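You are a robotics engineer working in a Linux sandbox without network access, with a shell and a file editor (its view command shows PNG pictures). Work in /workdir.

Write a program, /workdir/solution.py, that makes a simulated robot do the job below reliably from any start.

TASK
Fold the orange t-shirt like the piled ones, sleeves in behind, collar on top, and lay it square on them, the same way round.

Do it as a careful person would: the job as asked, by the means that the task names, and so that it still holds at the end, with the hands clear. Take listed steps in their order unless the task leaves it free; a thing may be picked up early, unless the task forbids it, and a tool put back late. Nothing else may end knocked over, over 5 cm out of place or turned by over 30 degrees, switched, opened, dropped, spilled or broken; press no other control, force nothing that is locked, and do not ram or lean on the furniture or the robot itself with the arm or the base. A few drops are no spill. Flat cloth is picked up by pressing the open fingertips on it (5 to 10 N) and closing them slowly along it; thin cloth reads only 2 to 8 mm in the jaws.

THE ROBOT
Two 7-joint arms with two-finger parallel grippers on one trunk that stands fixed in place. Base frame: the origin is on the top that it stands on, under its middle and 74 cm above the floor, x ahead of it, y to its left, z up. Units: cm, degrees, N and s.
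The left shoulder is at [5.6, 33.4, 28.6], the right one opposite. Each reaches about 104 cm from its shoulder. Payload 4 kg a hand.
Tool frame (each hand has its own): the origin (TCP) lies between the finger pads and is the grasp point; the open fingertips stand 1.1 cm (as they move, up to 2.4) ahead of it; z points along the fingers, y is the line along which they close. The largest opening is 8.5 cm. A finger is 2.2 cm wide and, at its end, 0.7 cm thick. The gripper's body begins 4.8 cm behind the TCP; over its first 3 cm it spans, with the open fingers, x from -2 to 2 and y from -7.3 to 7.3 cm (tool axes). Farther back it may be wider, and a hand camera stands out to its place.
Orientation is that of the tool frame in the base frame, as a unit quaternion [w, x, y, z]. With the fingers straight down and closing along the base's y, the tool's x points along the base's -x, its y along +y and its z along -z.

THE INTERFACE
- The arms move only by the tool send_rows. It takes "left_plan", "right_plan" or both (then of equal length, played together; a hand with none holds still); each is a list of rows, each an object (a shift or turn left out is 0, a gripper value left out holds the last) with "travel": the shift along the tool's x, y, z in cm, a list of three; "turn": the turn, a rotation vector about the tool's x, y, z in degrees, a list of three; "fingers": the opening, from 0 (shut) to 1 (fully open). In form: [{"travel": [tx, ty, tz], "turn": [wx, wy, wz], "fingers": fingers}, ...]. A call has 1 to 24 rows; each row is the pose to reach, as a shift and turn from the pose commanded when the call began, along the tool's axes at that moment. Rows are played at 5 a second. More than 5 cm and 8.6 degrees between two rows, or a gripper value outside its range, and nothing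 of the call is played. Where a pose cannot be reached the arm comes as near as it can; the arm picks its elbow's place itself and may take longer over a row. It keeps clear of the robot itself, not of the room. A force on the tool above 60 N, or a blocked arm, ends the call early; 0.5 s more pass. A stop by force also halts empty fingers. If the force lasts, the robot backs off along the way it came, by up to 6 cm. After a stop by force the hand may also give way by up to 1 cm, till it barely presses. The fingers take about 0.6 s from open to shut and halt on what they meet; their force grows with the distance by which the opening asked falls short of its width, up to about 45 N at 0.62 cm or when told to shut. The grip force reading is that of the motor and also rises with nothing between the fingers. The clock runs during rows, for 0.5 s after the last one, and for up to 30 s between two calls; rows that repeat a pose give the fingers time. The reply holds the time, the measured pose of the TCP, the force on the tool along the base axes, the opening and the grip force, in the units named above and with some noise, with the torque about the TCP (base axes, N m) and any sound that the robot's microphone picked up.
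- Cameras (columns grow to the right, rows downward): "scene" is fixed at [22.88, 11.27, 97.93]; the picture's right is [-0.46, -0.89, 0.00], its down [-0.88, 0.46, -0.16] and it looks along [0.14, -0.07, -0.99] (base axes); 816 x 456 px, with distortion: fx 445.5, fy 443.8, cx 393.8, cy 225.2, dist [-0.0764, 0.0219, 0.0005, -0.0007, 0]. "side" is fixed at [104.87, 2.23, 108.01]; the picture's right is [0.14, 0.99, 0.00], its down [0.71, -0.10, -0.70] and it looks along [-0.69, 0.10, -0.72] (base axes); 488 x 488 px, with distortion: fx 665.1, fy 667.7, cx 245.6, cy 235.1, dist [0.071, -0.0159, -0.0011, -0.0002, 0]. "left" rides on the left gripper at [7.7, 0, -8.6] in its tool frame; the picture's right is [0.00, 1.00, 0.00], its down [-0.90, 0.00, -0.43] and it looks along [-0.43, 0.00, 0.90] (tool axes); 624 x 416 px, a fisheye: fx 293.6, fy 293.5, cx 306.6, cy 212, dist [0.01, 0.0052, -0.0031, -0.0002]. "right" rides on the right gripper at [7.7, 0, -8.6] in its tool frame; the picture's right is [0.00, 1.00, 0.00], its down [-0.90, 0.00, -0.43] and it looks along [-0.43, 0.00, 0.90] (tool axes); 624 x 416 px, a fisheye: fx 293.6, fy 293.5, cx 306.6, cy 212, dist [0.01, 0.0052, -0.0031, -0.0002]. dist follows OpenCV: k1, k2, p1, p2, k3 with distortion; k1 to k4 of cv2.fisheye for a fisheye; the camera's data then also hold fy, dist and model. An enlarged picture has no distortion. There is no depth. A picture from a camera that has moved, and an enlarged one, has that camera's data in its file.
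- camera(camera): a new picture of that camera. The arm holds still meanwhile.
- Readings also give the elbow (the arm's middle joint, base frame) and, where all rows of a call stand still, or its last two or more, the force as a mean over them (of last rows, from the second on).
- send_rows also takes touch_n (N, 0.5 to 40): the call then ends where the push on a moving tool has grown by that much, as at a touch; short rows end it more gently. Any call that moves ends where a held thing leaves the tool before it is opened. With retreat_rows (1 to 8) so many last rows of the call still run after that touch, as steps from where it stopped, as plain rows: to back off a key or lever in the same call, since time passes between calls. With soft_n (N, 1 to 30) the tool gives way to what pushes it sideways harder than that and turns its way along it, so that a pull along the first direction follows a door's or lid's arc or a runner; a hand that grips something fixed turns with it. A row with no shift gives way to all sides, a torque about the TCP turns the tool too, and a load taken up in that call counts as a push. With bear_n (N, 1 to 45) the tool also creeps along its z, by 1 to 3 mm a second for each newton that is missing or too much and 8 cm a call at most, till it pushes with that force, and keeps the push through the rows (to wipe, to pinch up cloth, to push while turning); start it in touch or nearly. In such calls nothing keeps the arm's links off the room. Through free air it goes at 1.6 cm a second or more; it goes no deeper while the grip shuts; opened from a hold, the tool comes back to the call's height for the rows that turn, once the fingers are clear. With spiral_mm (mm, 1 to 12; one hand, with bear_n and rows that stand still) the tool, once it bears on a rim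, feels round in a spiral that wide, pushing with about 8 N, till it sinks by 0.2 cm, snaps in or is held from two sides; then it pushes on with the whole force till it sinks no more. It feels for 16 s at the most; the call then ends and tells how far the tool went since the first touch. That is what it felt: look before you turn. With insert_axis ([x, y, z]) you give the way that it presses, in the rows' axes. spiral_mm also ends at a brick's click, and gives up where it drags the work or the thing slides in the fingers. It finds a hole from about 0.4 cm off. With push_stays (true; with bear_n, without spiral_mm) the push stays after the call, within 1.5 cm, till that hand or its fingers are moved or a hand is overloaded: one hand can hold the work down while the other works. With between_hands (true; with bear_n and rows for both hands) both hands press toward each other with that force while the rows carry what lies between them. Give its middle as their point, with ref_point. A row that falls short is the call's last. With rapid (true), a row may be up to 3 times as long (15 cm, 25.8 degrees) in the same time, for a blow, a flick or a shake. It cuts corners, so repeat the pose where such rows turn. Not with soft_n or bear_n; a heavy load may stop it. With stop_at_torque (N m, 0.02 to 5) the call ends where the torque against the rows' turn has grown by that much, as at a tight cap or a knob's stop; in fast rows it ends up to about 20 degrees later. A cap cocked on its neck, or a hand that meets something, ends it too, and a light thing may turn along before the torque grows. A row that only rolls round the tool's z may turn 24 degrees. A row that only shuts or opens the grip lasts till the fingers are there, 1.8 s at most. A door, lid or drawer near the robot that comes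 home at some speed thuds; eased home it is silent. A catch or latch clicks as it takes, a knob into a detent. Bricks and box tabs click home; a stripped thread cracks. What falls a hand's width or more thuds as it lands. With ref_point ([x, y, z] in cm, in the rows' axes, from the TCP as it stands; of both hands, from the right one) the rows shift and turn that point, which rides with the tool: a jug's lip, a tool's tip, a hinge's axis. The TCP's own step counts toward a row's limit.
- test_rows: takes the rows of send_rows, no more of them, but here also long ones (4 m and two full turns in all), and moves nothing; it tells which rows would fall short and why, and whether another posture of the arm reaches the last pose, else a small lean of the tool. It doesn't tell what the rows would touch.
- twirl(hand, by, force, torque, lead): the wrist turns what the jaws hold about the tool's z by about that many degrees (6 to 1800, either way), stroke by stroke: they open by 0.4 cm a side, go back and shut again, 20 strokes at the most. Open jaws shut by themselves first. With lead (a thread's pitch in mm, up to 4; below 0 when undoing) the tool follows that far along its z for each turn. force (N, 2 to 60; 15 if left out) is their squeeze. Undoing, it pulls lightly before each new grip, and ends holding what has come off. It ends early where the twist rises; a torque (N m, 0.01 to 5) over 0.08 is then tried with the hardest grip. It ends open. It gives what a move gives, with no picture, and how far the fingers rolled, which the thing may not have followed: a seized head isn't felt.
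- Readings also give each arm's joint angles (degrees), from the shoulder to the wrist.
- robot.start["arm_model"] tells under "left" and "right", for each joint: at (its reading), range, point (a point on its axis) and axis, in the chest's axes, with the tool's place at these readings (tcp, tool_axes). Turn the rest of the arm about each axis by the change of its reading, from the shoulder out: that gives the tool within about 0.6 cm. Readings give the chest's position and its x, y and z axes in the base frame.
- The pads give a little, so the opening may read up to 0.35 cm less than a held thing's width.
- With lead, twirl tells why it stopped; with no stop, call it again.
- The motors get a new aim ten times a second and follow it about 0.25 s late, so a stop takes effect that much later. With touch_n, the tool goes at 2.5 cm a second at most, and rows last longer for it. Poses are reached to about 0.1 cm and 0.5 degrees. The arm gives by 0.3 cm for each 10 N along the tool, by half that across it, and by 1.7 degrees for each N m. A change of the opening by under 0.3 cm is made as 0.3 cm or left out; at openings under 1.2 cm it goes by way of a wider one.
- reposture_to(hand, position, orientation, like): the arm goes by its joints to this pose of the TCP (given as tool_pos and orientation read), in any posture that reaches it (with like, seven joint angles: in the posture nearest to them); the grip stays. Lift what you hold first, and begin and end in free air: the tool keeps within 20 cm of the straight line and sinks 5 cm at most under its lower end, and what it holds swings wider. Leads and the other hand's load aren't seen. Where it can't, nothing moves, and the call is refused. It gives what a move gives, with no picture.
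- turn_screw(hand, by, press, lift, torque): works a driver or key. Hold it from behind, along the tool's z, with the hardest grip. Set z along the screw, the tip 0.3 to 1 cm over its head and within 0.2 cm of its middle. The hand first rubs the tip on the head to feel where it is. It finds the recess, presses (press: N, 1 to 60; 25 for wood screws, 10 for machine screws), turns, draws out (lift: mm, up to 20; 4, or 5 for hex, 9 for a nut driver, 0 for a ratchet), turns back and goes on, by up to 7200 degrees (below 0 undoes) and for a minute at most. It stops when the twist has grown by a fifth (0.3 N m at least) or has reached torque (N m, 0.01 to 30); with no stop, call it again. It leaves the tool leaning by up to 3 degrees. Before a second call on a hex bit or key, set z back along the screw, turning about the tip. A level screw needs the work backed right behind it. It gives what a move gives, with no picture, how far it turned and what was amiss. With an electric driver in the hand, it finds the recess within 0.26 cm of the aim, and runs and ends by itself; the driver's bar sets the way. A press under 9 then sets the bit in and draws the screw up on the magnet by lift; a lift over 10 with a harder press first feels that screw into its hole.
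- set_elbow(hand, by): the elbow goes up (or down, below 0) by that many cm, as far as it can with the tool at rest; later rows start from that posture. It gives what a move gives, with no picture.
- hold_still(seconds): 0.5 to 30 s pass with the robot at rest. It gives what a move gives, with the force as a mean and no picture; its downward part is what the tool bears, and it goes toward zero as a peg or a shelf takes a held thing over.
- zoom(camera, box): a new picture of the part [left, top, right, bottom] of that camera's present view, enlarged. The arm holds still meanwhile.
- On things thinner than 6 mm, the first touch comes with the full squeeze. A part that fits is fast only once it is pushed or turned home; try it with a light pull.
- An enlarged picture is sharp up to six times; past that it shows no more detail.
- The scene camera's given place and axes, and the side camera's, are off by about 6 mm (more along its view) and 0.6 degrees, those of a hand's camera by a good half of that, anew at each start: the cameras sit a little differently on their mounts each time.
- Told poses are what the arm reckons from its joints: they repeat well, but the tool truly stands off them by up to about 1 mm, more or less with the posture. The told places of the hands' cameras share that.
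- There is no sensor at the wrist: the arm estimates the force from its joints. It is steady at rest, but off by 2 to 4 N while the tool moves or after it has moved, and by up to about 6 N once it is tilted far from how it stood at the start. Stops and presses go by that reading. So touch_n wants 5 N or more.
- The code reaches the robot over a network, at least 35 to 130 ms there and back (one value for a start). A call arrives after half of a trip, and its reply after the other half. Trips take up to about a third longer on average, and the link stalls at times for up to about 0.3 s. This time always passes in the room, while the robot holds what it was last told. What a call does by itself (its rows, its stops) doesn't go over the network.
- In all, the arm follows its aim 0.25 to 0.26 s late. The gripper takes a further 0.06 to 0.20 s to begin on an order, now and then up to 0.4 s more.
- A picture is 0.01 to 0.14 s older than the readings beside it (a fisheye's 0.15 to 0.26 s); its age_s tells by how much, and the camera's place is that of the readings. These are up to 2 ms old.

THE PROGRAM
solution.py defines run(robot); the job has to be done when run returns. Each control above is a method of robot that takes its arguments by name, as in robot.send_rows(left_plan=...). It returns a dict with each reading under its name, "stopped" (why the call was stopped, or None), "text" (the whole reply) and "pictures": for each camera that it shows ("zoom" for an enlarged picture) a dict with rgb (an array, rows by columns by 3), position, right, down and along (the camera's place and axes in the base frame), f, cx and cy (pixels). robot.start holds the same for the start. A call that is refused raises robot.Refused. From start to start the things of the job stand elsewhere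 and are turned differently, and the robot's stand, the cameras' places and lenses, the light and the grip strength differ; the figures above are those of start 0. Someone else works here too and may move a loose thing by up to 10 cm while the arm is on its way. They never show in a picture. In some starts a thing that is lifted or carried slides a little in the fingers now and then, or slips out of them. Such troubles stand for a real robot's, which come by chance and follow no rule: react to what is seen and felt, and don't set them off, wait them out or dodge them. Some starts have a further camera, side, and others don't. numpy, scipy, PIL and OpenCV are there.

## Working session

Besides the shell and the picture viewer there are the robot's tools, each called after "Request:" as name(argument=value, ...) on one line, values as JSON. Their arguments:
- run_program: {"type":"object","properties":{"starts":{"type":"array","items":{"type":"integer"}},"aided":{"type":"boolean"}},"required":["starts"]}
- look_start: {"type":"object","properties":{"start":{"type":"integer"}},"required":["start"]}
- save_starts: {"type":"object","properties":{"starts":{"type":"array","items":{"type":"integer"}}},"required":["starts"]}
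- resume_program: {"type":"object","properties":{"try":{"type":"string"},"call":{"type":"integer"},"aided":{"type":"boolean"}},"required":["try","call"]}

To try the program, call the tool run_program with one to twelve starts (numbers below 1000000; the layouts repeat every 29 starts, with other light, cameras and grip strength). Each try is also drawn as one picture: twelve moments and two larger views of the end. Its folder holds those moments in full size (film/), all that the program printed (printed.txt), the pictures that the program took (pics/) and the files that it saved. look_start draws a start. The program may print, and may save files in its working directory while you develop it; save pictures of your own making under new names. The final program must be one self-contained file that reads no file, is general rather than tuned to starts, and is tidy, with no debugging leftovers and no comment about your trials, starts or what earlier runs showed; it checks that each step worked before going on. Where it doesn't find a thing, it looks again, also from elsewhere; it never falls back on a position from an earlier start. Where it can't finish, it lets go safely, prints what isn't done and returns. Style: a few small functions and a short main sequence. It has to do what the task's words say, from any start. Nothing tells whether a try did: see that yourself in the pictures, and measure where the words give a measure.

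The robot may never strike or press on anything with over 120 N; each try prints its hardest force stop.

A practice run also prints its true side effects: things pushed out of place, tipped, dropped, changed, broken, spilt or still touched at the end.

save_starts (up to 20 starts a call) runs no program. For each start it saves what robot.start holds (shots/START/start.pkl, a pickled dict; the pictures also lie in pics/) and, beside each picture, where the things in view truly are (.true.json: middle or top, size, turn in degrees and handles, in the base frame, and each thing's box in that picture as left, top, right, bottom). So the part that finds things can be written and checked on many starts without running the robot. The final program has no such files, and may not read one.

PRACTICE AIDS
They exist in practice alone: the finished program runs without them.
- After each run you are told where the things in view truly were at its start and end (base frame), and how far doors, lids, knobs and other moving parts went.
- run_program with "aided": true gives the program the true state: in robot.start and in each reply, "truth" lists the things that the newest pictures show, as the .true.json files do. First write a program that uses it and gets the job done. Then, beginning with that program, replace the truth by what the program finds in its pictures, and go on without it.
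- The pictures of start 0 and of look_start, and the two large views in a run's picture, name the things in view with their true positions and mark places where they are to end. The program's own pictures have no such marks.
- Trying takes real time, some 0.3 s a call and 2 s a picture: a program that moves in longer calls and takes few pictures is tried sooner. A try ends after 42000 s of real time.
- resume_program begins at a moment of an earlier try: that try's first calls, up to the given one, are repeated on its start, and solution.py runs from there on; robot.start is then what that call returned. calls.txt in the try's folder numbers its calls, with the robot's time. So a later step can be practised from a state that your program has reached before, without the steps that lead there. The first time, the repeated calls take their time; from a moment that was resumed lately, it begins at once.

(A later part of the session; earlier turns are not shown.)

```bash
cd /workdir; cut -c1-330 tmp/mock_all.txt | sed -E 's/ (e|top|act|cpu|wall)[^ :]*( |$)/ /g; s/ (e|top|act|cpu|wall)[^ :]*( |$)/ /g; s/s:look_f[^ ]*//; s/\|draw_o/D/g; s/\|open_o/O/g; s/\|spread/S/g; s/\|tuck/T/g; s/\|pile_u/P/g' | grep -v "^ *$"
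```

```text
1 A BAD z4.5 L24.8 W23.8 s1.5 t167 D 5/0 ~llook-34 O 7/0 S 13/0 ~rlook39 T 3/0 T 2/0 ~llook46 P 8/0 <off by 2.6> 
0 A BAD z5.0 L24.5 W23.8 s2.0 t168 D 4/0 O 15/0 ~llook-41 S 26/1 ~llook38 T 0/0 T 1/0 ~llook35 P 8/0 <off by 2.6> 
2 B BAD z3.5 L26.3 W28.6 s5.9 t171 D 1/0 O 13/0 S 40/0 ~llook40 ~rlook-138 T 1/0 T 3/0 P 6/0 ~rlook38 <off by 5.1> 
       e:spread/carry=136#42r e:spread/let_go/glide=136#43r e:look_f/look_a/travel=139#44r
3 A BAD z3.3 L27.1 W26.5 s2.9 t164 D 3/0 O 3/0 ~llook-52 S 14/0 T 0/0 T 1/0 ~llook53 P 6/0 <off by 3.3> 
4 B BAD z0.8 L21.6 W40.8 s14.6 t331 D 3/0 O 12/0 S 39/8 ~rhang-81 ~rlook40 S 29/0 ~rhang-64 S 32/0 ~rlook-38 S 29/0 ~rhang-64 D 2/0 ~rhang-73 O 12/0 S 34/1 ~rhang-69 T 0/0 T 1/0 P 7/1 <TMAX> 
       s:spread/hang/carry=8#41r[17,-24,44,36,0,0] l:spread/hang/carry=0#41r6 e:spread/hang/carry=82#41r e:draw_o/pinch/travel=68#90r e:draw_o/hang/carry=73#95r
5 B BAD z3.9 L25.7 W28.9 s5.7 t207 D 1/0 O 13/0 S 22/2 ~rhang-67 S 13/0 ~llook38 T 3/0 ~rlook-34 T 1/0 P 3/0 <off by 4.6> 
       e:spread/hang/carry=82#41r
7 A BAD z4.0 L25.8 W26.3 s2.8 t167 D 1/0 O 10/0 S 16/0 ~rlook34 T 2/0 ~rlook-39 T 2/0 P 9/1 ~llook-41 <off by 3.7> 
6 B BAD z-1.9 L43.2 W45.9 s16.4 t331 D 1/0 O 14/0 ~llook-113 S 77/47 ~lhang-100 ~rhang-112 D 1/0 O 12/0 S 29/4 ~rhang-72 D 1/0 O 12/0 S 26/1 ~rlook-35 S 20/0 S 19/1 T 3/0 ~lpinc-56 <TMAX> 
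      s:open_o/carry=110#29l[13,-29,1,-100,0,0] l:open_o/carry=0#29l4 s:open_o/let_go/glide=104#30l[13,-29,1,-100,-1,-7] e:open_o/let_go/glide=75#30l e:look_f/look_a/travel=115#32l  s:spread/hang/carry=47#42l[9,-36,27,-119,-59,-34] e:spread/hang/carry=112#43r
8 A BAD z3.8 L25.7 W26.0 s3.9 t159 D 4/0 O 4/0 S 18/0 T 3/0 T 2/0 P 10/0 <off by 5.7> 
10 A BAD z5.4 L25.3 W23.9 s2.5 t246 D 3/0 O 4/0 D 2/0 ~llook40 O 4/1 S 25/0 S 27/0 ~llook-34 T 2/0 ~llook41 T 0/0 P 14/0 <off by 2.1> 
9 C BAD z3.6 L23.8 W24.7 s3.8 t235 D 1/0 O 1/0 ~rlook41 S 19/0 S 10/0 ~rlook-54 S 15/3 T 3/0 ~llook-39 T 3/0 P 7/0 ~rpinc-102 ~llook49 <off by 2.9> 
       s:draw_o/pinch/travel=8#9l[17,22,46,-47,2,-1] e:look_f/look_a/travel=71#56r w:spread/hang/carry=71#66left e:pile_u/pinch/travel=103#102r
11 A BAD z4.0 L24.9 W25.1 s2.0 t165 D 2/0 O 3/0 S 25/0 ~llook-49 T 0/0 T 1/0 ~llook59 P 11/0 <off by 2.8> 
12 C BAD z4.5 L25.7 W20.6 s1.8 t219 D 1/0 O 1/1 S 19/0 S 11/0 ~rlook-35 S 12/0 T 1/0 T 2/0 P 8/0 ~rpinc-102 ~llook40 <off by 1.6> 
      e:pile_u/pinch/travel=102#98r
13 A BAD z3.9 L25.8 W25.9 s3.0 t156 D 3/0 O 9/0 S 14/0 T 3/0 T 2/0 P 8/0 <off by 3.2> 
14 A BAD z4.0 L24.7 W25.1 s2.8 t246 D 2/0 ~lhang69 O 7/0 S 11/0 S 13/0 S 14/0 ~llook-33 ~rlook35 S 15/0 T 1/0 T 1/0 ~llook51 P 10/2 <off by 3.3> 
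      e:draw_o/hang/carry=69#15l
16 A BAD none t333 D 4/0 O 15/0 S 30/1 S 36/0 ~llook45 S 36/0 S 39/0 S 31/1 ~rlook35 D 3/0 O 15/0 D 5/0 ~rlook-42 O 11/1 ~rlook40 D 2/0 O 15/0 <TMAX> 
15 B BAD z2.7 L36.6 W34.4 s9.0 t312 D 1/0 O 12/0 S 39/11 ~rhang-109 ~rlook40 S 27/0 <the fingers caught no cloth> S 26/0 ~rhang-65 S 28/0 S 27/0 ~rhang-75 S 28/0 T 2/0 T 1/0 <the pile is not in full view> D 2/1 ~rpinc-6
       s:spread/hang/carry=11#41r[16,-25,44,35,0,0] e:spread/hang/carry=109#41r e:draw_o/pinch/travel=80#152r
17 A BAD z3.5 L26.0 W22.9 s1.3 t201 D 5/0 O 11/4 S 28/0 ~llook-47 ~rlook34 S 27/1 T 0/0 T 2/0 P 7/0 ~lhang101 <off by 1.8> 
      e:pile_u/hang/carry=106#96l
18 B BAD z4.3 L24.9 W24.0 s2.2 t264 D 2/0 O 14/0 ~llook-114 D 47/22 ~lhang-141 O 12/0 S 67/23 ~rlook-39 S 21/0 T 3/0 ~rlook-36 T 1/0 P 8/0 ~llook-33 <off by 2.0> 
      s:open_o/carry=107#29l[13,-27,1,-100,0,0] s:open_o/let_go/glide=72#30l[13,-27,1,-100,-1,-7] e:open_o/let_go/glide=70#30l e:look_f/look_a/travel=117#31l  s:draw_o/pinch/travel=14#34l[13,-29,12,-92,-1,-22] s:draw_o/pinch=19#36l[13,-29,2,-92,-1,-22] s:draw_o/pinch/press_=23#38l[13,
20 B BAD z3.9 L25.7 W27.3 s4.8 t161 D 3/0 O 12/0 S 23/0 ~rlook-128 T 1/0 T 3/0 P 7/0 <off by 4.7> 
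       e:spread/carry=130#42r e:spread/let_go/glide=130#43r e:look_f/look_a/travel=129#44r
19 A BAD z3.9 L25.5 W26.8 s4.2 t261 D 3/0 O 9/0 S 18/0 S 23/0 S 23/0 S 19/0 S 19/0 T 0/0 T 1/0 ~llook44 P 10/2 ~lhang62 <off by 4.2> 
22 B BAD z3.3 L26.6 W29.2 s7.4 t176 D 1/0 O 12/0 S 36/10 ~rhang-75 T 3/0 T 1/0 P 11/0 ~rlook47 <off by 5.1> 
       s:spread/hang/carry=8#40r[20,-31,44,30,0,0] l:spread/hang/carry=0#40r6 e:spread/hang/carry=75#40r
23 B BAD z3.1 L25.4 W28.0 s4.5 t211 D 1/0 O 12/0 S 37/1 ~rlook-144 S 30/0 ~rhang-70 T 2/0 ~rpinc61 T 0/0 P 4/0 ~rlook-120 <off by 3.8> 
       e:look_f/look_a/travel=144#45r e:spread/hang/carry=76#56r
24 A BAD z4.0 L26.4 W26.9 s3.8 t163 D 3/0 O 3/0 S 31/0 T 4/0 T 2/0 P 14/0 ~rhang-67 ~rlook56 <off by 3.6> 
      e:pile_u/hang/carry=67#80r
21 B BAD z4.3 L25.5 W26.5 s4.0 t332 D 4/0 O 13/0 S 41/0 ~rlook-42 S 29/0 S 32/0 ~rlook-69 S 37/2 D 1/0 ~rhang-69 O 12/0 S 38/1 ~rhang-74 T 0/0 ~rlook149 T 1/0 P 8/1 <TMAX> 
       e:spread/carry=75#41r e:look_f/look_a/travel=149#136r e:spread/hang/carry=83#66r e:draw_o/hang/carry=70#90r e:tuck_s/tuck/carry=67#134r
26 B BAD z-70.3 L36.8 W29.1 s5.7 t215 D 1/0 O 13/0 D 3/0 ~llook-44 ~llook47 <the shirt is nowhere to be seen> ~rlook-36 ~llook-36 ~llook47 <the shirt is nowhere to be seen> ~llook-36 ~llook47 <the shirt is nowhere to be seen> ~llook-36 ~llook47 <the shirt is now
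25 B BAD z4.0 L25.5 W24.5 s2.0 t169 D 2/0 O 12/0 S 20/1 ~rhang-64 T 1/0 T 2/0 ~rlook-42 P 6/0 <off by 3.2> 
       s:spread/hang/carry=8#41r[17,-36,36,-112,7,10] e:spread/hang/carry=70#42r
28 A BAD z3.6 L29.5 W28.3 s5.9 t224 D 8/0 O 16/0 S 26/0 ~rlook48 S 32/3 ~llook-47 ~rlook39 S 23/0 T 2/0 T 2/0 ~llook38 P 4/0 <off by 4.4> 
27 B BAD z3.3 L26.4 W27.2 s4.4 t178 D 1/0 O 12/0 ~rhang66 S 37/0 ~rhang-105 T 1/0 T 3/0 ~rlook-43 P 10/0 ~lhang-129 <off by 3.7> 
      e:open_o/hang/carry=66#27r  e:spread/pinch/travel=69#34r e:spread/hang/carry=105#42r e:pile_u/hang/carry=134#84l
```

```bash
cd /workdir; ls; wc -l src/*; cat src/a_base.py
```

```text
dev
pics
runs
shots
solution.py
src
start0
tmp
   60 src/a_base.py
  201 src/b_see.py
  254 src/c_arm.py
  498 src/d_job.py
 1013 total
"""Fold the orange t-shirt like the piled ones and lay it square on them.

Places on the table are complex numbers (x + iy, cm) and directions are unit complex numbers.
A tool pose is [x, y, z, yaw, lean x, lean y]: the fingers point down but for the lean, and
yaw is the bearing of the hand's camera.
"""
import contextlib
import itertools
from collections import namedtuple

import cv2
import numpy as np
from scipy import ndimage
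from scipy.spatial import cKDTree
from scipy.spatial.transform import Rotation


class Setback(Exception):
    """A step did not come out as it should."""


def heading(degrees):
    return np.exp(1j * np.radians(degrees))


def bearing(direction):
    return np.degrees(np.angle(direction))


def unit(vector):
    return vector / (np.abs(vector) + 1e-9)


def wrap(degrees):
    return (degrees + 180) % 360 - 180


def over(value):
    return np.maximum(value, 0)


def xy(places):
    return np.stack([np.real(places), np.imag(places)], -1)


def trace(corners, step=0.5):
    """Evenly spaced points along a line through the corners."""
    corners = np.asarray(corners, complex)
    along = np.r_[0, np.cumsum(np.abs(np.diff(corners)))]
    return np.interp(np.arange(step / 2, along[-1], step), along, corners)


class Frame(namedtuple("Frame", "origin ahead")):
    """A place and a direction on the table; local points are ahead + i * leftward."""

    def world(self, local):
        return self.origin + self.ahead * local

    def local(self, world):
        return (world - self.origin) / self.ahead
```

```bash
cd /workdir; cat src/b_see.py
```

```text
# ---------------------------------------------------------------- seeing

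CELL = 0.25
MAP_CORNER = -20 - 90j
MAP = MAP_CORNER + CELL * (np.arange(480)[:, None] + 1j * np.arange(720))


def lookup(layer, places):
    """The values of a map layer at these places."""
    cells = np.rint(xy(np.asarray(places) - MAP_CORNER) / CELL).astype(int)
    return layer[np.clip(cells[..., 0], 0, MAP.shape[0] - 1), np.clip(cells[..., 1], 0, MAP.shape[1] - 1)]


def disc(radius):
    size = 2 * round(radius / CELL) + 1
    return cv2.getStructuringElement(cv2.MORPH_ELLIPSE, (size, size))


def morph(mask, operation, radius):
    return cv2.morphologyEx(mask.astype(np.uint8), operation, disc(radius)) > 0


def depth_in(mask):
    """How far each cell lies inside the mask, in cm; below 0 outside."""
    inside, outside = (cv2.distanceTransform(m.astype(np.uint8), cv2.DIST_L2, 5) for m in (mask, ~mask))
    return CELL * np.clip(inside - outside - np.where(mask, 0.5, -0.5), -400, 400)


def largest(mask):
    labels, count = ndimage.label(mask)
    return labels == 1 + np.argmax(np.bincount(labels.ravel())[1:]) if count else mask


def area(mask):
    return mask.sum() * CELL ** 2


def outline(mask):
    """The points round a mask, anticlockwise."""
    ring = max(cv2.findContours(mask.astype(np.uint8), cv2.RETR_EXTERNAL, cv2.CHAIN_APPROX_NONE)[0], key=len)
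    return trace(MAP[ring[:, 0, 1], ring[:, 0, 0]], CELL)


def from_above(picture, height):
    """A hand camera's picture redrawn on the map, for things at that height; black where unseen."""
    rays = np.dstack([MAP.real, MAP.imag, np.full(MAP.shape, height)]) - picture["position"]
    right, down, along = (rays @ np.asarray(picture[axis]) for axis in ("right", "down", "along"))
    off_axis = np.hypot(right, down) + 1e-9
    angle = np.arctan2(off_axis, along)
    scale = angle * np.polyval([*picture["dist"][3::-1], 1], angle ** 2) / off_axis
    columns = np.where(angle < 1.05, right * scale * picture["f"] + picture["cx"], -9)
    rows = down * scale * picture["fy"] + picture["cy"]
    return cv2.remap(picture["rgb"], columns.astype(np.float32), rows.astype(np.float32), cv2.INTER_LINEAR)


def tints(image, blur):
    """Redness, yellowness and brightness of each cell."""
    smooth = cv2.GaussianBlur(image.astype(np.float32), (0, 0), blur / CELL)
    red, green, blue = np.log(smooth + 6).transpose(2, 0, 1)
    return red - green, green - blue, smooth.max(2)


View = namedtuple("View", "shirt printed blue seen")


def read_view(picture, height=0.4):
    """Masks of the orange shirt, its yellow print, the blue pile and all that the picture shows."""
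    image = from_above(picture, height)
    redness, yellowness, brightness = tints(image, 0.2)
    seen = morph(brightness > 28, cv2.MORPH_OPEN, 0.5)
    bare = seen & (np.abs(redness - 0.2) < 0.3)
    bare_red, bare_yellow = (np.median(tint[bare]) if bare.any() else 0.2 for tint in (redness, yellowness))
    orange = seen & (redness > bare_red + 0.26)
    if area(orange) > 50:
        orange &= redness > (bare_red + np.percentile(redness[orange], 30)) / 2 - 0.03
    printed = morph(seen & ~orange & (yellowness > bare_yellow + 0.45), cv2.MORPH_OPEN, 0.5)
    printed &= morph(orange, cv2.MORPH_DILATE, 3)
    shirt = morph(morph(orange | printed, cv2.MORPH_CLOSE, 0.5), cv2.MORPH_OPEN, 0.5)
    shirt = ndimage.binary_fill_holes(largest(shirt))
    blue = largest(morph(seen & (redness + yellowness < bare_red + bare_yellow - 0.65), cv2.MORPH_OPEN, 0.5))
    return View(shirt, printed & shirt, ndimage.binary_fill_holes(blue), seen)


def grain_of(image):
    """The run of the stripes at each cell, as a doubled angle; long where they are all parallel."""
    shade = np.log(image[..., 1].astype(np.float32) + 6)
    slope_x, slope_y = np.gradient(cv2.GaussianBlur(shade, (0, 0), 1) - cv2.GaussianBlur(shade, (0, 0), 4))
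    return ndimage.gaussian_filter(unit((slope_x + 1j * slope_y) ** 2), 1.5 / CELL)


def woodiness(picture):
    """How much each cell looks like the top before the robot (-2 to 2, 0 if unknown), and its grain."""
    image, view = from_above(picture, 0), read_view(picture)
    redness, yellowness, brightness = tints(image, 0.7)
    cloth = morph(view.shirt | view.blue, cv2.MORPH_DILATE, 4)
    known = morph(view.seen & (brightness > 55), cv2.MORPH_ERODE, 2.5) & ~cloth
    sample = known & (np.abs(MAP - 20) < 25)
    hue, grain = yellowness - 1.7 * redness, grain_of(image)
    run = unit((grain * np.abs(grain) ** 6)[sample].sum())
    score = np.clip((hue - np.percentile(hue[sample], 60)) / 0.03 + 1.2, -1, 1)
    score += np.clip(((grain / run).real - 0.45) / 0.25, -1, 1)
    return np.where(cloth, 1, score * known), run


def find_table(pictures):
    """The bare table top: the rectangle that holds the most wood, less what stands on it."""
    scores, runs = zip(*map(woodiness, pictures))
    wood, places = ((np.sum(scores, 0) - 0.3) * (MAP.real > 10))[::2, ::2].ravel(), MAP[::2, ::2].ravel()
    best = -np.inf
    for across in np.sqrt(unit(sum(runs))) * heading(np.arange(-2, 2.1)):
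        ways = across * 1j ** np.arange(4)
        reach = (places / ways[:, None]).real
        least = (FOOTINGS / ways[:, None]).real.max(1) + 4
        edges = least + 20
        for side in [*range(4)] * 2:
            within = np.delete(reach < edges[:, None], side, 0).all(0) & (reach[side] > least[side])
            gain = np.cumsum(np.bincount((2 * (reach[side, within] - least[side])).astype(int), wood[within], 1))
            edges[side] = least[side] + (1 + np.argmax(gain)) / 2
        total = wood[(reach < edges[:, None]).all(0)].sum()
        if total > best:
            best, top = total, ((MAP / ways[:, None, None]).real < edges[:, None, None]).all(0)
    foreign = ndimage.gaussian_filter(np.max(scores, 0), 2 / CELL) < 0.2
    foreign = morph(foreign & top & (MAP.real > 20), cv2.MORPH_OPEN, 4)
    return top, morph(foreign, cv2.MORPH_DILATE, 4)


Box = namedtuple("Box", "frame length width")
PILE_TOP = 4.2


def find_pile(view):
    """The top shirt of the pile, its frame pointing to the collar; None if it is not in full view."""
    if area(view.blue) < 200 or (morph(view.blue, cv2.MORPH_DILATE, 1.5) & view.shirt).sum() > 150:
        return None
    middle, size, angle = cv2.minAreaRect(xy(outline(view.blue)).astype(np.float32))
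    width, length = sorted(size)
    frame = Frame(complex(*middle), heading(angle + 90 * (size[1] > size[0])))
    local = frame.local(MAP[view.blue])
    central = local.real[np.abs(local.imag) < 2]
    if central.max() + central.min() > 0:
        frame = Frame(frame.origin, -frame.ahead)
    return Box(frame, length, width) if area(view.blue) > 0.85 * length * width else None


# The flat shirt from the middle between its neck points: toward the collar + i * across.
NECK, SHOULDER, CUFF, ARMPIT, HEM = 5.35j, -4.2 + 14j, -12.7 + 24.3j, -17.4 + 15.3j, -41.5 + 15.3j
NECKLINE = [np.conj(NECK), -1.4 - 2.6j, -1.7, -1.4 + 2.6j, NECK]
UPPER_EDGE = [[-2 - 9.5j, *NECKLINE, SHOULDER, CUFF, -18.6 + 20.3j, ARMPIT]]
YOKE = [[-2.7 - 11j, *NECKLINE, -2.7 + 11j]]
SKIRT = [[HEM + 17, HEM, np.conj(HEM), np.conj(HEM) + 17]]


def mirrored(edges):
    return [np.conj(edge[::-1]) for edge in edges]


def frames_round(frame, shift, turn, shifts=5, turns=5):
    steps = np.linspace(-shift, shift, shifts)
    x, y, angle = (grid.reshape(-1, 1) for grid in np.meshgrid(steps, steps, np.linspace(-turn, turn, turns)))
    return Frame(frame.origin + x + 1j * y, frame.ahead * heading(angle))


def match(mask, edges, near=None):
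    """The frame in which these anticlockwise edges lie best on the mask's outline, and their misfit in cm."""
    lines = [trace(edge, 1.0) for edge in edges]
    inward = np.concatenate([1j * unit(np.gradient(line)) for line in lines])
    points, depth = np.concatenate(lines), depth_in(mask)
    pivot = points.mean()
    probes, wanted = np.r_[points + 0.6 * inward, points - 0.6 * inward] - pivot, np.repeat([0.6, -0.6], len(points))

    def best(frames, every=1):
        misses = np.minimum(np.abs(lookup(depth, frames.world(probes[::every])) - wanted[::every]), 2.5)
        errors = np.sqrt((misses ** 2).mean(1))
        return [(errors[k], Frame(frames.origin[k, 0], frames.ahead[k, 0])) for k in np.argsort(errors)[:12]]

    if near:
        seeds = best(frames_round(Frame(near.world(pivot), near.ahead), 6, 16, 13, 9))[:1]
    else:
        spots = MAP[::5, ::5][depth[::5, ::5] > -3]
        origins, angles = (grid.reshape(-1, 1) for grid in np.meshgrid(spots, np.arange(0, 360, 8)))
        seeds = best(Frame(origins, heading(angles)), 3)
    for shift, turn in ((1, 4), (0.3, 1.2)):
        seeds = [best(frames_round(frame, shift, turn))[0] for _, frame in seeds]
    error, frame = min(seeds, key=lambda seed: seed[0])
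    return Frame(frame.world(-pivot), frame.ahead), error


def corner_at(mask, tip):
    """A frame at a place on the mask's outline that points out of the mask."""
    return Frame(tip, unit(tip - MAP[mask & (np.abs(MAP - tip) < 5)].mean()))


def box_round(mask, ahead):
    """The tightest box round a mask that points roughly that way."""
    directions = ahead * heading(np.arange(-20, 20.1, 0.5))
    local = xy(outline(mask) / directions[:, None])
    low, high = np.percentile(local, [2, 98], axis=1)
    k = np.argmin((high - low).prod(1))
    return Box(Frame(complex(*(high + low)[k] / 2) * directions[k], directions[k]), *(high - low)[k])
```

```bash
cd /workdir; cat src/c_arm.py
```

```text
# ---------------------------------------------------------------- arms

HANDS = ("left", "right")
OTHER = {"left": "right", "right": "left"}
BASE = {"left": 6 + 33j, "right": 6 - 33j}
FOOTINGS = np.array([0, *BASE.values()])
SHOULDER_HEIGHT, UPPER_ARM, FOREARM = 28.6, 42.1, 31.4
TIP, WRIST = 2.4, 33.4  # from the shut fingertips back to the TCP, and to the wrist
HAND_BALLS = np.array([[0, 0, -2, 2], [0, 2.6, -7, 2.8], [0, -2.6, -7, 2.8], [0, 0, -12.5, 4.3], [0, 0, -19, 4.6],
                       [0, 0, -26, 4.6], [0, 0, -WRIST, 5.2], [7.7, 0, -12, 2.7], [5.5, 2.5, -18.5, 3],
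                       [5.5, -2.5, -18.5, 3]])
FIXED_BALLS = np.array([[0, 0, 3, 6], [2, 0, 10, 5], [-13, 0, 70, 12]] + [[-z / 4, 0, z, 3] for z in range(18, 60, 7)]
                       + [[base.real, base.imag, z, 5] for base in BASE.values() for z in (4, 12, 20, 28)])
LOW, HOVER, FARTHEST = 9, 12, 68  # heights of the fingertips, and how far ahead any part of an arm may go
LEANS = np.r_[0, (np.array([[10], [22], [35], [50], [68]]) * heading(np.arange(0, 360, 30))).ravel()]


def make_pose(place, height, yaw, lean=0):
    return np.stack(np.broadcast_arrays(np.real(place), np.imag(place), height, yaw, np.real(lean), np.imag(lean)), -1)


def place_of(pose):
    return pose[..., 0] + 1j * pose[..., 1]


def raised(pose, by):
    return pose + make_pose(0, by, 0)


def turned(poses):
    """The tool's rotations at these poses."""
    _, _, _, yaw, lean_x, lean_y = np.reshape(poses, (-1, 6)).T
    upright = Rotation.from_euler("xz", np.c_[np.full_like(yaw, 180), yaw], degrees=True)
    return Rotation.from_rotvec(np.c_[lean_y, -lean_x, 0 * yaw], degrees=True) * upright


def dot(a, b):
    return (a * b).sum(-1, keepdims=True)


def normed(vectors):
    return vectors / np.sqrt(dot(vectors, vectors) + 1e-9)


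def gaps(balls, others):
    """The least gap between each set of balls and each other set."""
    a, b = balls.reshape(-1, 4), others.reshape(-1, 4)
    squares = dot(a[:, :3], a[:, :3]) + dot(b[:, :3], b[:, :3]).T - 2 * a[:, :3] @ b[:, :3].T
    gap = np.sqrt(over(squares)) - a[:, 3:] - b[:, 3]
    return gap.reshape(*balls.shape[:2], *others.shape[:2]).min((1, 3))


def posture(hand, poses):
    """How awkward these poses are for the arm with its elbow up, and balls that cover the arm."""
    poses = np.reshape(poses, (-1, 6))
    axes = turned(poses).as_matrix()
    centres = poses[:, None, :3] + HAND_BALLS[:, :3] @ axes.transpose(0, 2, 1)
    shoulder, wrist = np.r_[xy(BASE[hand]), SHOULDER_HEIGHT], centres[:, 6]
    span, line = np.linalg.norm(wrist - shoulder, axis=1, keepdims=True), normed(wrist - shoulder)
    along = (UPPER_ARM ** 2 - FOREARM ** 2 + span ** 2) / (2 * span)
    elbow = shoulder + along * line + np.sqrt(over(UPPER_ARM ** 2 - along ** 2)) * normed([0, 0, 1] - line * line[:, 2:])
    forearm, fingers = normed(wrist - elbow), axes[..., 2]
    hinge, outward = normed(np.cross(fingers, forearm)), place_of(wrist) - BASE[hand]
    bend = np.degrees(np.arccos(np.clip(dot(forearm, fingers)[:, 0], -1, 1)))
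    roll = np.degrees(np.arccos(np.clip(dot(hinge, axes[..., 1])[:, 0], -1, 1)))
    roll = np.maximum(roll, np.abs(poses[:, 3] - bearing(outward)))
    links = np.stack([start + share * (elbow - start) for start in (wrist, shoulder + 0 * wrist)
                      for share in (0.25, 0.5, 0.75)] + [elbow], 1)
    balls = np.concatenate([np.dstack([centres, 0 * centres[..., 0] + HAND_BALLS[:, 3]]),
                            np.dstack([links, 0 * links[..., 0] + 5.2])], 1)
    room = np.minimum(gaps(balls[:, :13], FIXED_BALLS[None])[:, 0], (balls[:, 1:, 2] - balls[:, 1:, 3]).min(1))
    excess = [29.5 - span[:, 0], span[:, 0] - 68, (bend - 102) / 3, (25 - bend) / 4, (roll - 130) / 9,
              (20 - np.abs(outward)) / 3, 1.5 * (2.5 - room), (balls[..., 0] + balls[..., 3]).max(1) - FARTHEST]
    return (over(np.array(excess)) ** 2).sum(0), balls


class Course:
    """A hand's way with the leans it could take at each pose; for a pinch both fingertips stay level."""

    def __init__(self, hand, way, surcharge=0):
        low = way[:, 2:3] < LOW
        self.leans = np.tile(LEANS, (len(way), 1))
        if low[0]:
            self.leans[0] = heading(way[0, 3]) * np.linspace(-42, 42, len(LEANS))
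        self.hand, self.poses = hand, way[:, None] + make_pose(0, 0, 0, self.leans)
        strain, balls = posture(hand, self.poses)
        self.costs = strain.reshape(self.leans.shape) + np.abs(self.leans) ** 2 / np.where(low, 900, 2400) + surcharge / len(way)
        if low[0]:
            self.costs[0] += posture(hand, raised(self.poses[0], HOVER))[0]
        self.balls = balls.reshape(*self.leans.shape, -1, 4)
        self.least = self.costs.min(1).sum()


def fit_pair(first, second, limit=np.inf):
    """The leans with which two courses stay in reach and clear of each other: the cost and the ways."""
    total, chosen = 0, []
    for k in range(len(first.poses)):
        costs = [course.costs[k].copy() for course in (first, second)]
        for cost, course, last in zip(costs, (first, second), chosen[-1] if chosen else ()):
            cost += np.abs(course.leans[k] - course.leans[k - 1, last]) ** 2 / 900
        for spread in (0, 6):
            a, b = (np.flatnonzero(cost <= cost.min() + spread) for cost in costs)
            clash = over(5 - gaps(first.balls[k, a], second.balls[k, b])) ** 2
            if not clash.any():
                break
        both = costs[0][a, None] + costs[1][b] + clash
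        i, j = np.unravel_index(both.argmin(), both.shape)
        total += both[i, j]
        chosen.append((a[i], b[j]))
        if total > limit:
            return np.inf, None
    steps = np.arange(len(chosen))
    return total, {course.hand: course.poses[steps, pick] for course, pick in zip((first, second), zip(*chosen))}


def best_pair(pairs):
    best = np.inf, None
    for first, second in sorted(pairs, key=lambda pair: pair[0].least + pair[1].least):
        if first.least + second.least < best[0]:
            best = min(best, fit_pair(first, second, best[0]), key=lambda result: result[0])
    return best


def pinch_courses(hand, way, twists):
    """The courses of a hand for a way that begins with a pinch: either way round, and a little twisted."""
    for flip, twist in itertools.product((0, 180), twists):
        course = way + make_pose(0, 0, flip + twist)
        off = course[:, 3] - bearing(place_of(course) - BASE[hand])
        course[:, 3] -= 360 * round((off.min() + off.max()) / 720)
        yield Course(hand, course, abs(twist) / 18)


def rest_pose(hand):
    outward = heading(10 * np.sign(BASE[hand].imag))
    return make_pose(BASE[hand] + 27 * outward, 44, bearing(outward))


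def plan_ways(ways, twists=(0, -25, 25)):
    """Fit yaws and leans to the hands' ways: the cost, and each hand's poses. A hand with no way rests."""
    stops = len(next(iter(ways.values())))
    ways = {hand: ways.get(hand, np.tile(rest_pose(hand), (stops, 1))) for hand in HANDS}
    courses = [pinch_courses(hand, way, twists) if way[0, 2] < LOW else [Course(hand, way)] for hand, way in ways.items()]
    return best_pair(itertools.product(*courses))


def reach_cost(hand, places):
    """A quick guess at how awkward it is to work at these places."""
    distance = np.abs(places - BASE[hand])
    excess = [(30 - distance) / 9, (20 - distance) / 3, (distance - 63) / 10, (distance - 86) / 2,
              (19 - np.abs(places)) / 3, (12 - np.real(places)) / 4]
    return (over(np.array(excess)) ** 2).sum(0)


def pair_cost(left, right):
    """A quick guess at how awkward it is to have the hands at these places together."""
    apart = []
    for sign, hand, own, other in ((-1, "left", left, right), (1, "right", right, left)):
        seen = (other - BASE[hand]) * np.conj(unit(own - BASE[hand]))
        apart.append(np.where(seen.real < np.abs(own - BASE[hand]), sign * seen.imag, np.abs(own - other)))
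    return reach_cost("left", left) + reach_cost("right", right) + (over(15 - np.minimum(*apart)) / 5) ** 2


class Rig:
    """The robot, moved by poses of the fingertips."""

    def __init__(self, robot):
        self.robot, self.state = robot, dict(robot.start)
        self.yaw, self.holding = dict.fromkeys(HANDS, 0), set()

    def call(self, control, **arguments):
        reply = getattr(self.robot, control)(**arguments)
        self.state.update(reply)
        return reply

    def picture(self, hand):
        return self.call("camera", camera=hand)["pictures"][hand]

    def tool(self, hand):
        return np.array(self.state[hand + "_tool_pos"]), Rotation.from_quat(np.roll(self.state[hand + "_orientation"], -1))

    def pose(self, hand):
        position, rotation = self.tool(hand)
        fingers = rotation.apply([0, 0, 1])
        lean = unit(place_of(fingers)) * np.degrees(np.arccos(np.clip(-fingers[2], -1, 1)))
        yaw = -bearing(place_of((turned(make_pose(0, 0, 0, lean))[0].inv() * rotation).apply([1, 0, 0])))
        tip = position + TIP * fingers
        return make_pose(place_of(tip), tip[2], self.yaw[hand] + wrap(yaw - self.yaw[hand]), lean)

    def holds(self, hand):
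        return 0.12 < self.state[hand + "_grip_width"] < 2.4

    def settle(self, hand, pose):
        """Go to a pose by the joints, with the elbow up and the wrist bent the usual way."""
        rotation, swivel = turned(pose)[0], float(-np.sign(BASE[hand].imag) * bearing(place_of(pose) - BASE[hand]))
        self.call("reposture_to", hand=hand, position=(pose[:3] - rotation.apply([0, 0, TIP])).tolist(),
                  orientation=np.roll(rotation.as_quat(), 1).tolist(), like=[swivel, 15, 0, 90, 0, 75, 0])
        self.yaw[hand] = pose[3]

    def unwind(self, limit=55):
        """Settle an arm whose elbow has swung out by more than that or whose wrist has flipped, lest a joint run out."""
        for hand in HANDS:
            joints = self.state[hand + "_joint angles"]
            if abs(joints[2]) > limit or joints[5] < 0:
                with contextlib.suppress(self.robot.Refused):
                    self.settle(hand, self.pose(hand))

    def rows(self, hand, poses, openings):
        position, rotation = self.tool(hand)
        goals = turned(poses)
        travels = rotation.inv().apply(poses[:, :3] - goals.apply([0, 0, TIP]) - position)
        turns = (rotation.inv() * goals).as_rotvec(degrees=True)
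        return [{"travel": travel.tolist(), "turn": turn.tolist(),
                 **({} if np.isnan(cm) or hand in self.holding else {"fingers": cm / 8.5})}
                for travel, turn, cm in zip(travels, turns, openings)]

    def move(self, ways, openings=np.nan, step=4.4, **options):
        """Lead the hands through their poses together, free ones with these openings (cm); tell if they got there."""
        ways = {hand: np.vstack([self.pose(hand), way]) for hand, way in ways.items()}
        legs = np.abs(np.diff(list(ways.values()), axis=1))
        swing = np.linalg.norm(legs[..., 4:], axis=2) + legs[..., 3]
        counts = np.ceil(np.maximum(np.linalg.norm(legs[..., :3], axis=2) / step, swing / 8.2).max(0) + 1e-6).astype(int)
        times = np.concatenate([k + np.arange(1, count + 1) / count for k, count in enumerate(counts)])
        openings = np.repeat(np.broadcast_to(openings, counts.shape), counts).astype(float)
        for part in np.array_split(np.arange(len(times)), np.ceil(len(times) / 24)):
            poses = {hand: np.array([np.interp(times[part], np.arange(len(way)), column) for column in way.T]).T
                     for hand, way in ways.items()}
            plans = {hand + "_plan": self.rows(hand, poses[hand], openings[part]) for hand in ways}
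            stopped = self.call("send_rows", **plans, **options)["stopped"]
            self.yaw.update({hand: poses[hand][:, 3].mean() for hand in ways})
            self.yaw.update({hand: self.pose(hand)[3] for hand in ways})
            if stopped or any(np.linalg.norm(self.pose(hand)[:3] - poses[hand][-1, :3]) > 1.5 for hand in ways):
                return False
        return True

    def glide(self, ways, openings=np.nan):
        """Like move, with the hands leaning further where reach or the other hand asks for it."""
        stops = len(next(iter(ways.values())))
        _, fitted = fit_pair(*(Course(hand, ways.get(hand, np.tile(self.pose(hand), (stops, 1)))) for hand in HANDS))
        return self.move({hand: fitted[hand] for hand in ways}, openings)

    def travel(self, goals, openings=np.nan):
        """Bring hands to new poses through free air, together or one after the other."""
        shares = np.linspace(0, 1, 7)[:, None]
        ways = {hand: self.pose(hand) + shares * (goals.get(hand, self.pose(hand)) - self.pose(hand)) for hand in HANDS}
        for hand in goals:
            ways[hand][1:-1, 2] = np.maximum(ways[hand][1:-1, 2], HOVER)
        together, early, late = np.arange(1, 7), np.minimum(np.arange(1, 13), 6), over(np.arange(-5, 7))
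        timings = [(together, together)] + [(early, late), (late, early)] * (len(goals) == 2)
        _, fitted = best_pair([[Course(hand, ways[hand][timing], len(timing) / 6)
                                for hand, timing in zip(HANDS, pair)] for pair in timings])
        if not self.move({hand: np.vstack([fitted[hand][:-1], goals[hand]]) for hand in goals}, openings):
            raise Setback("a hand did not get to its place")
```

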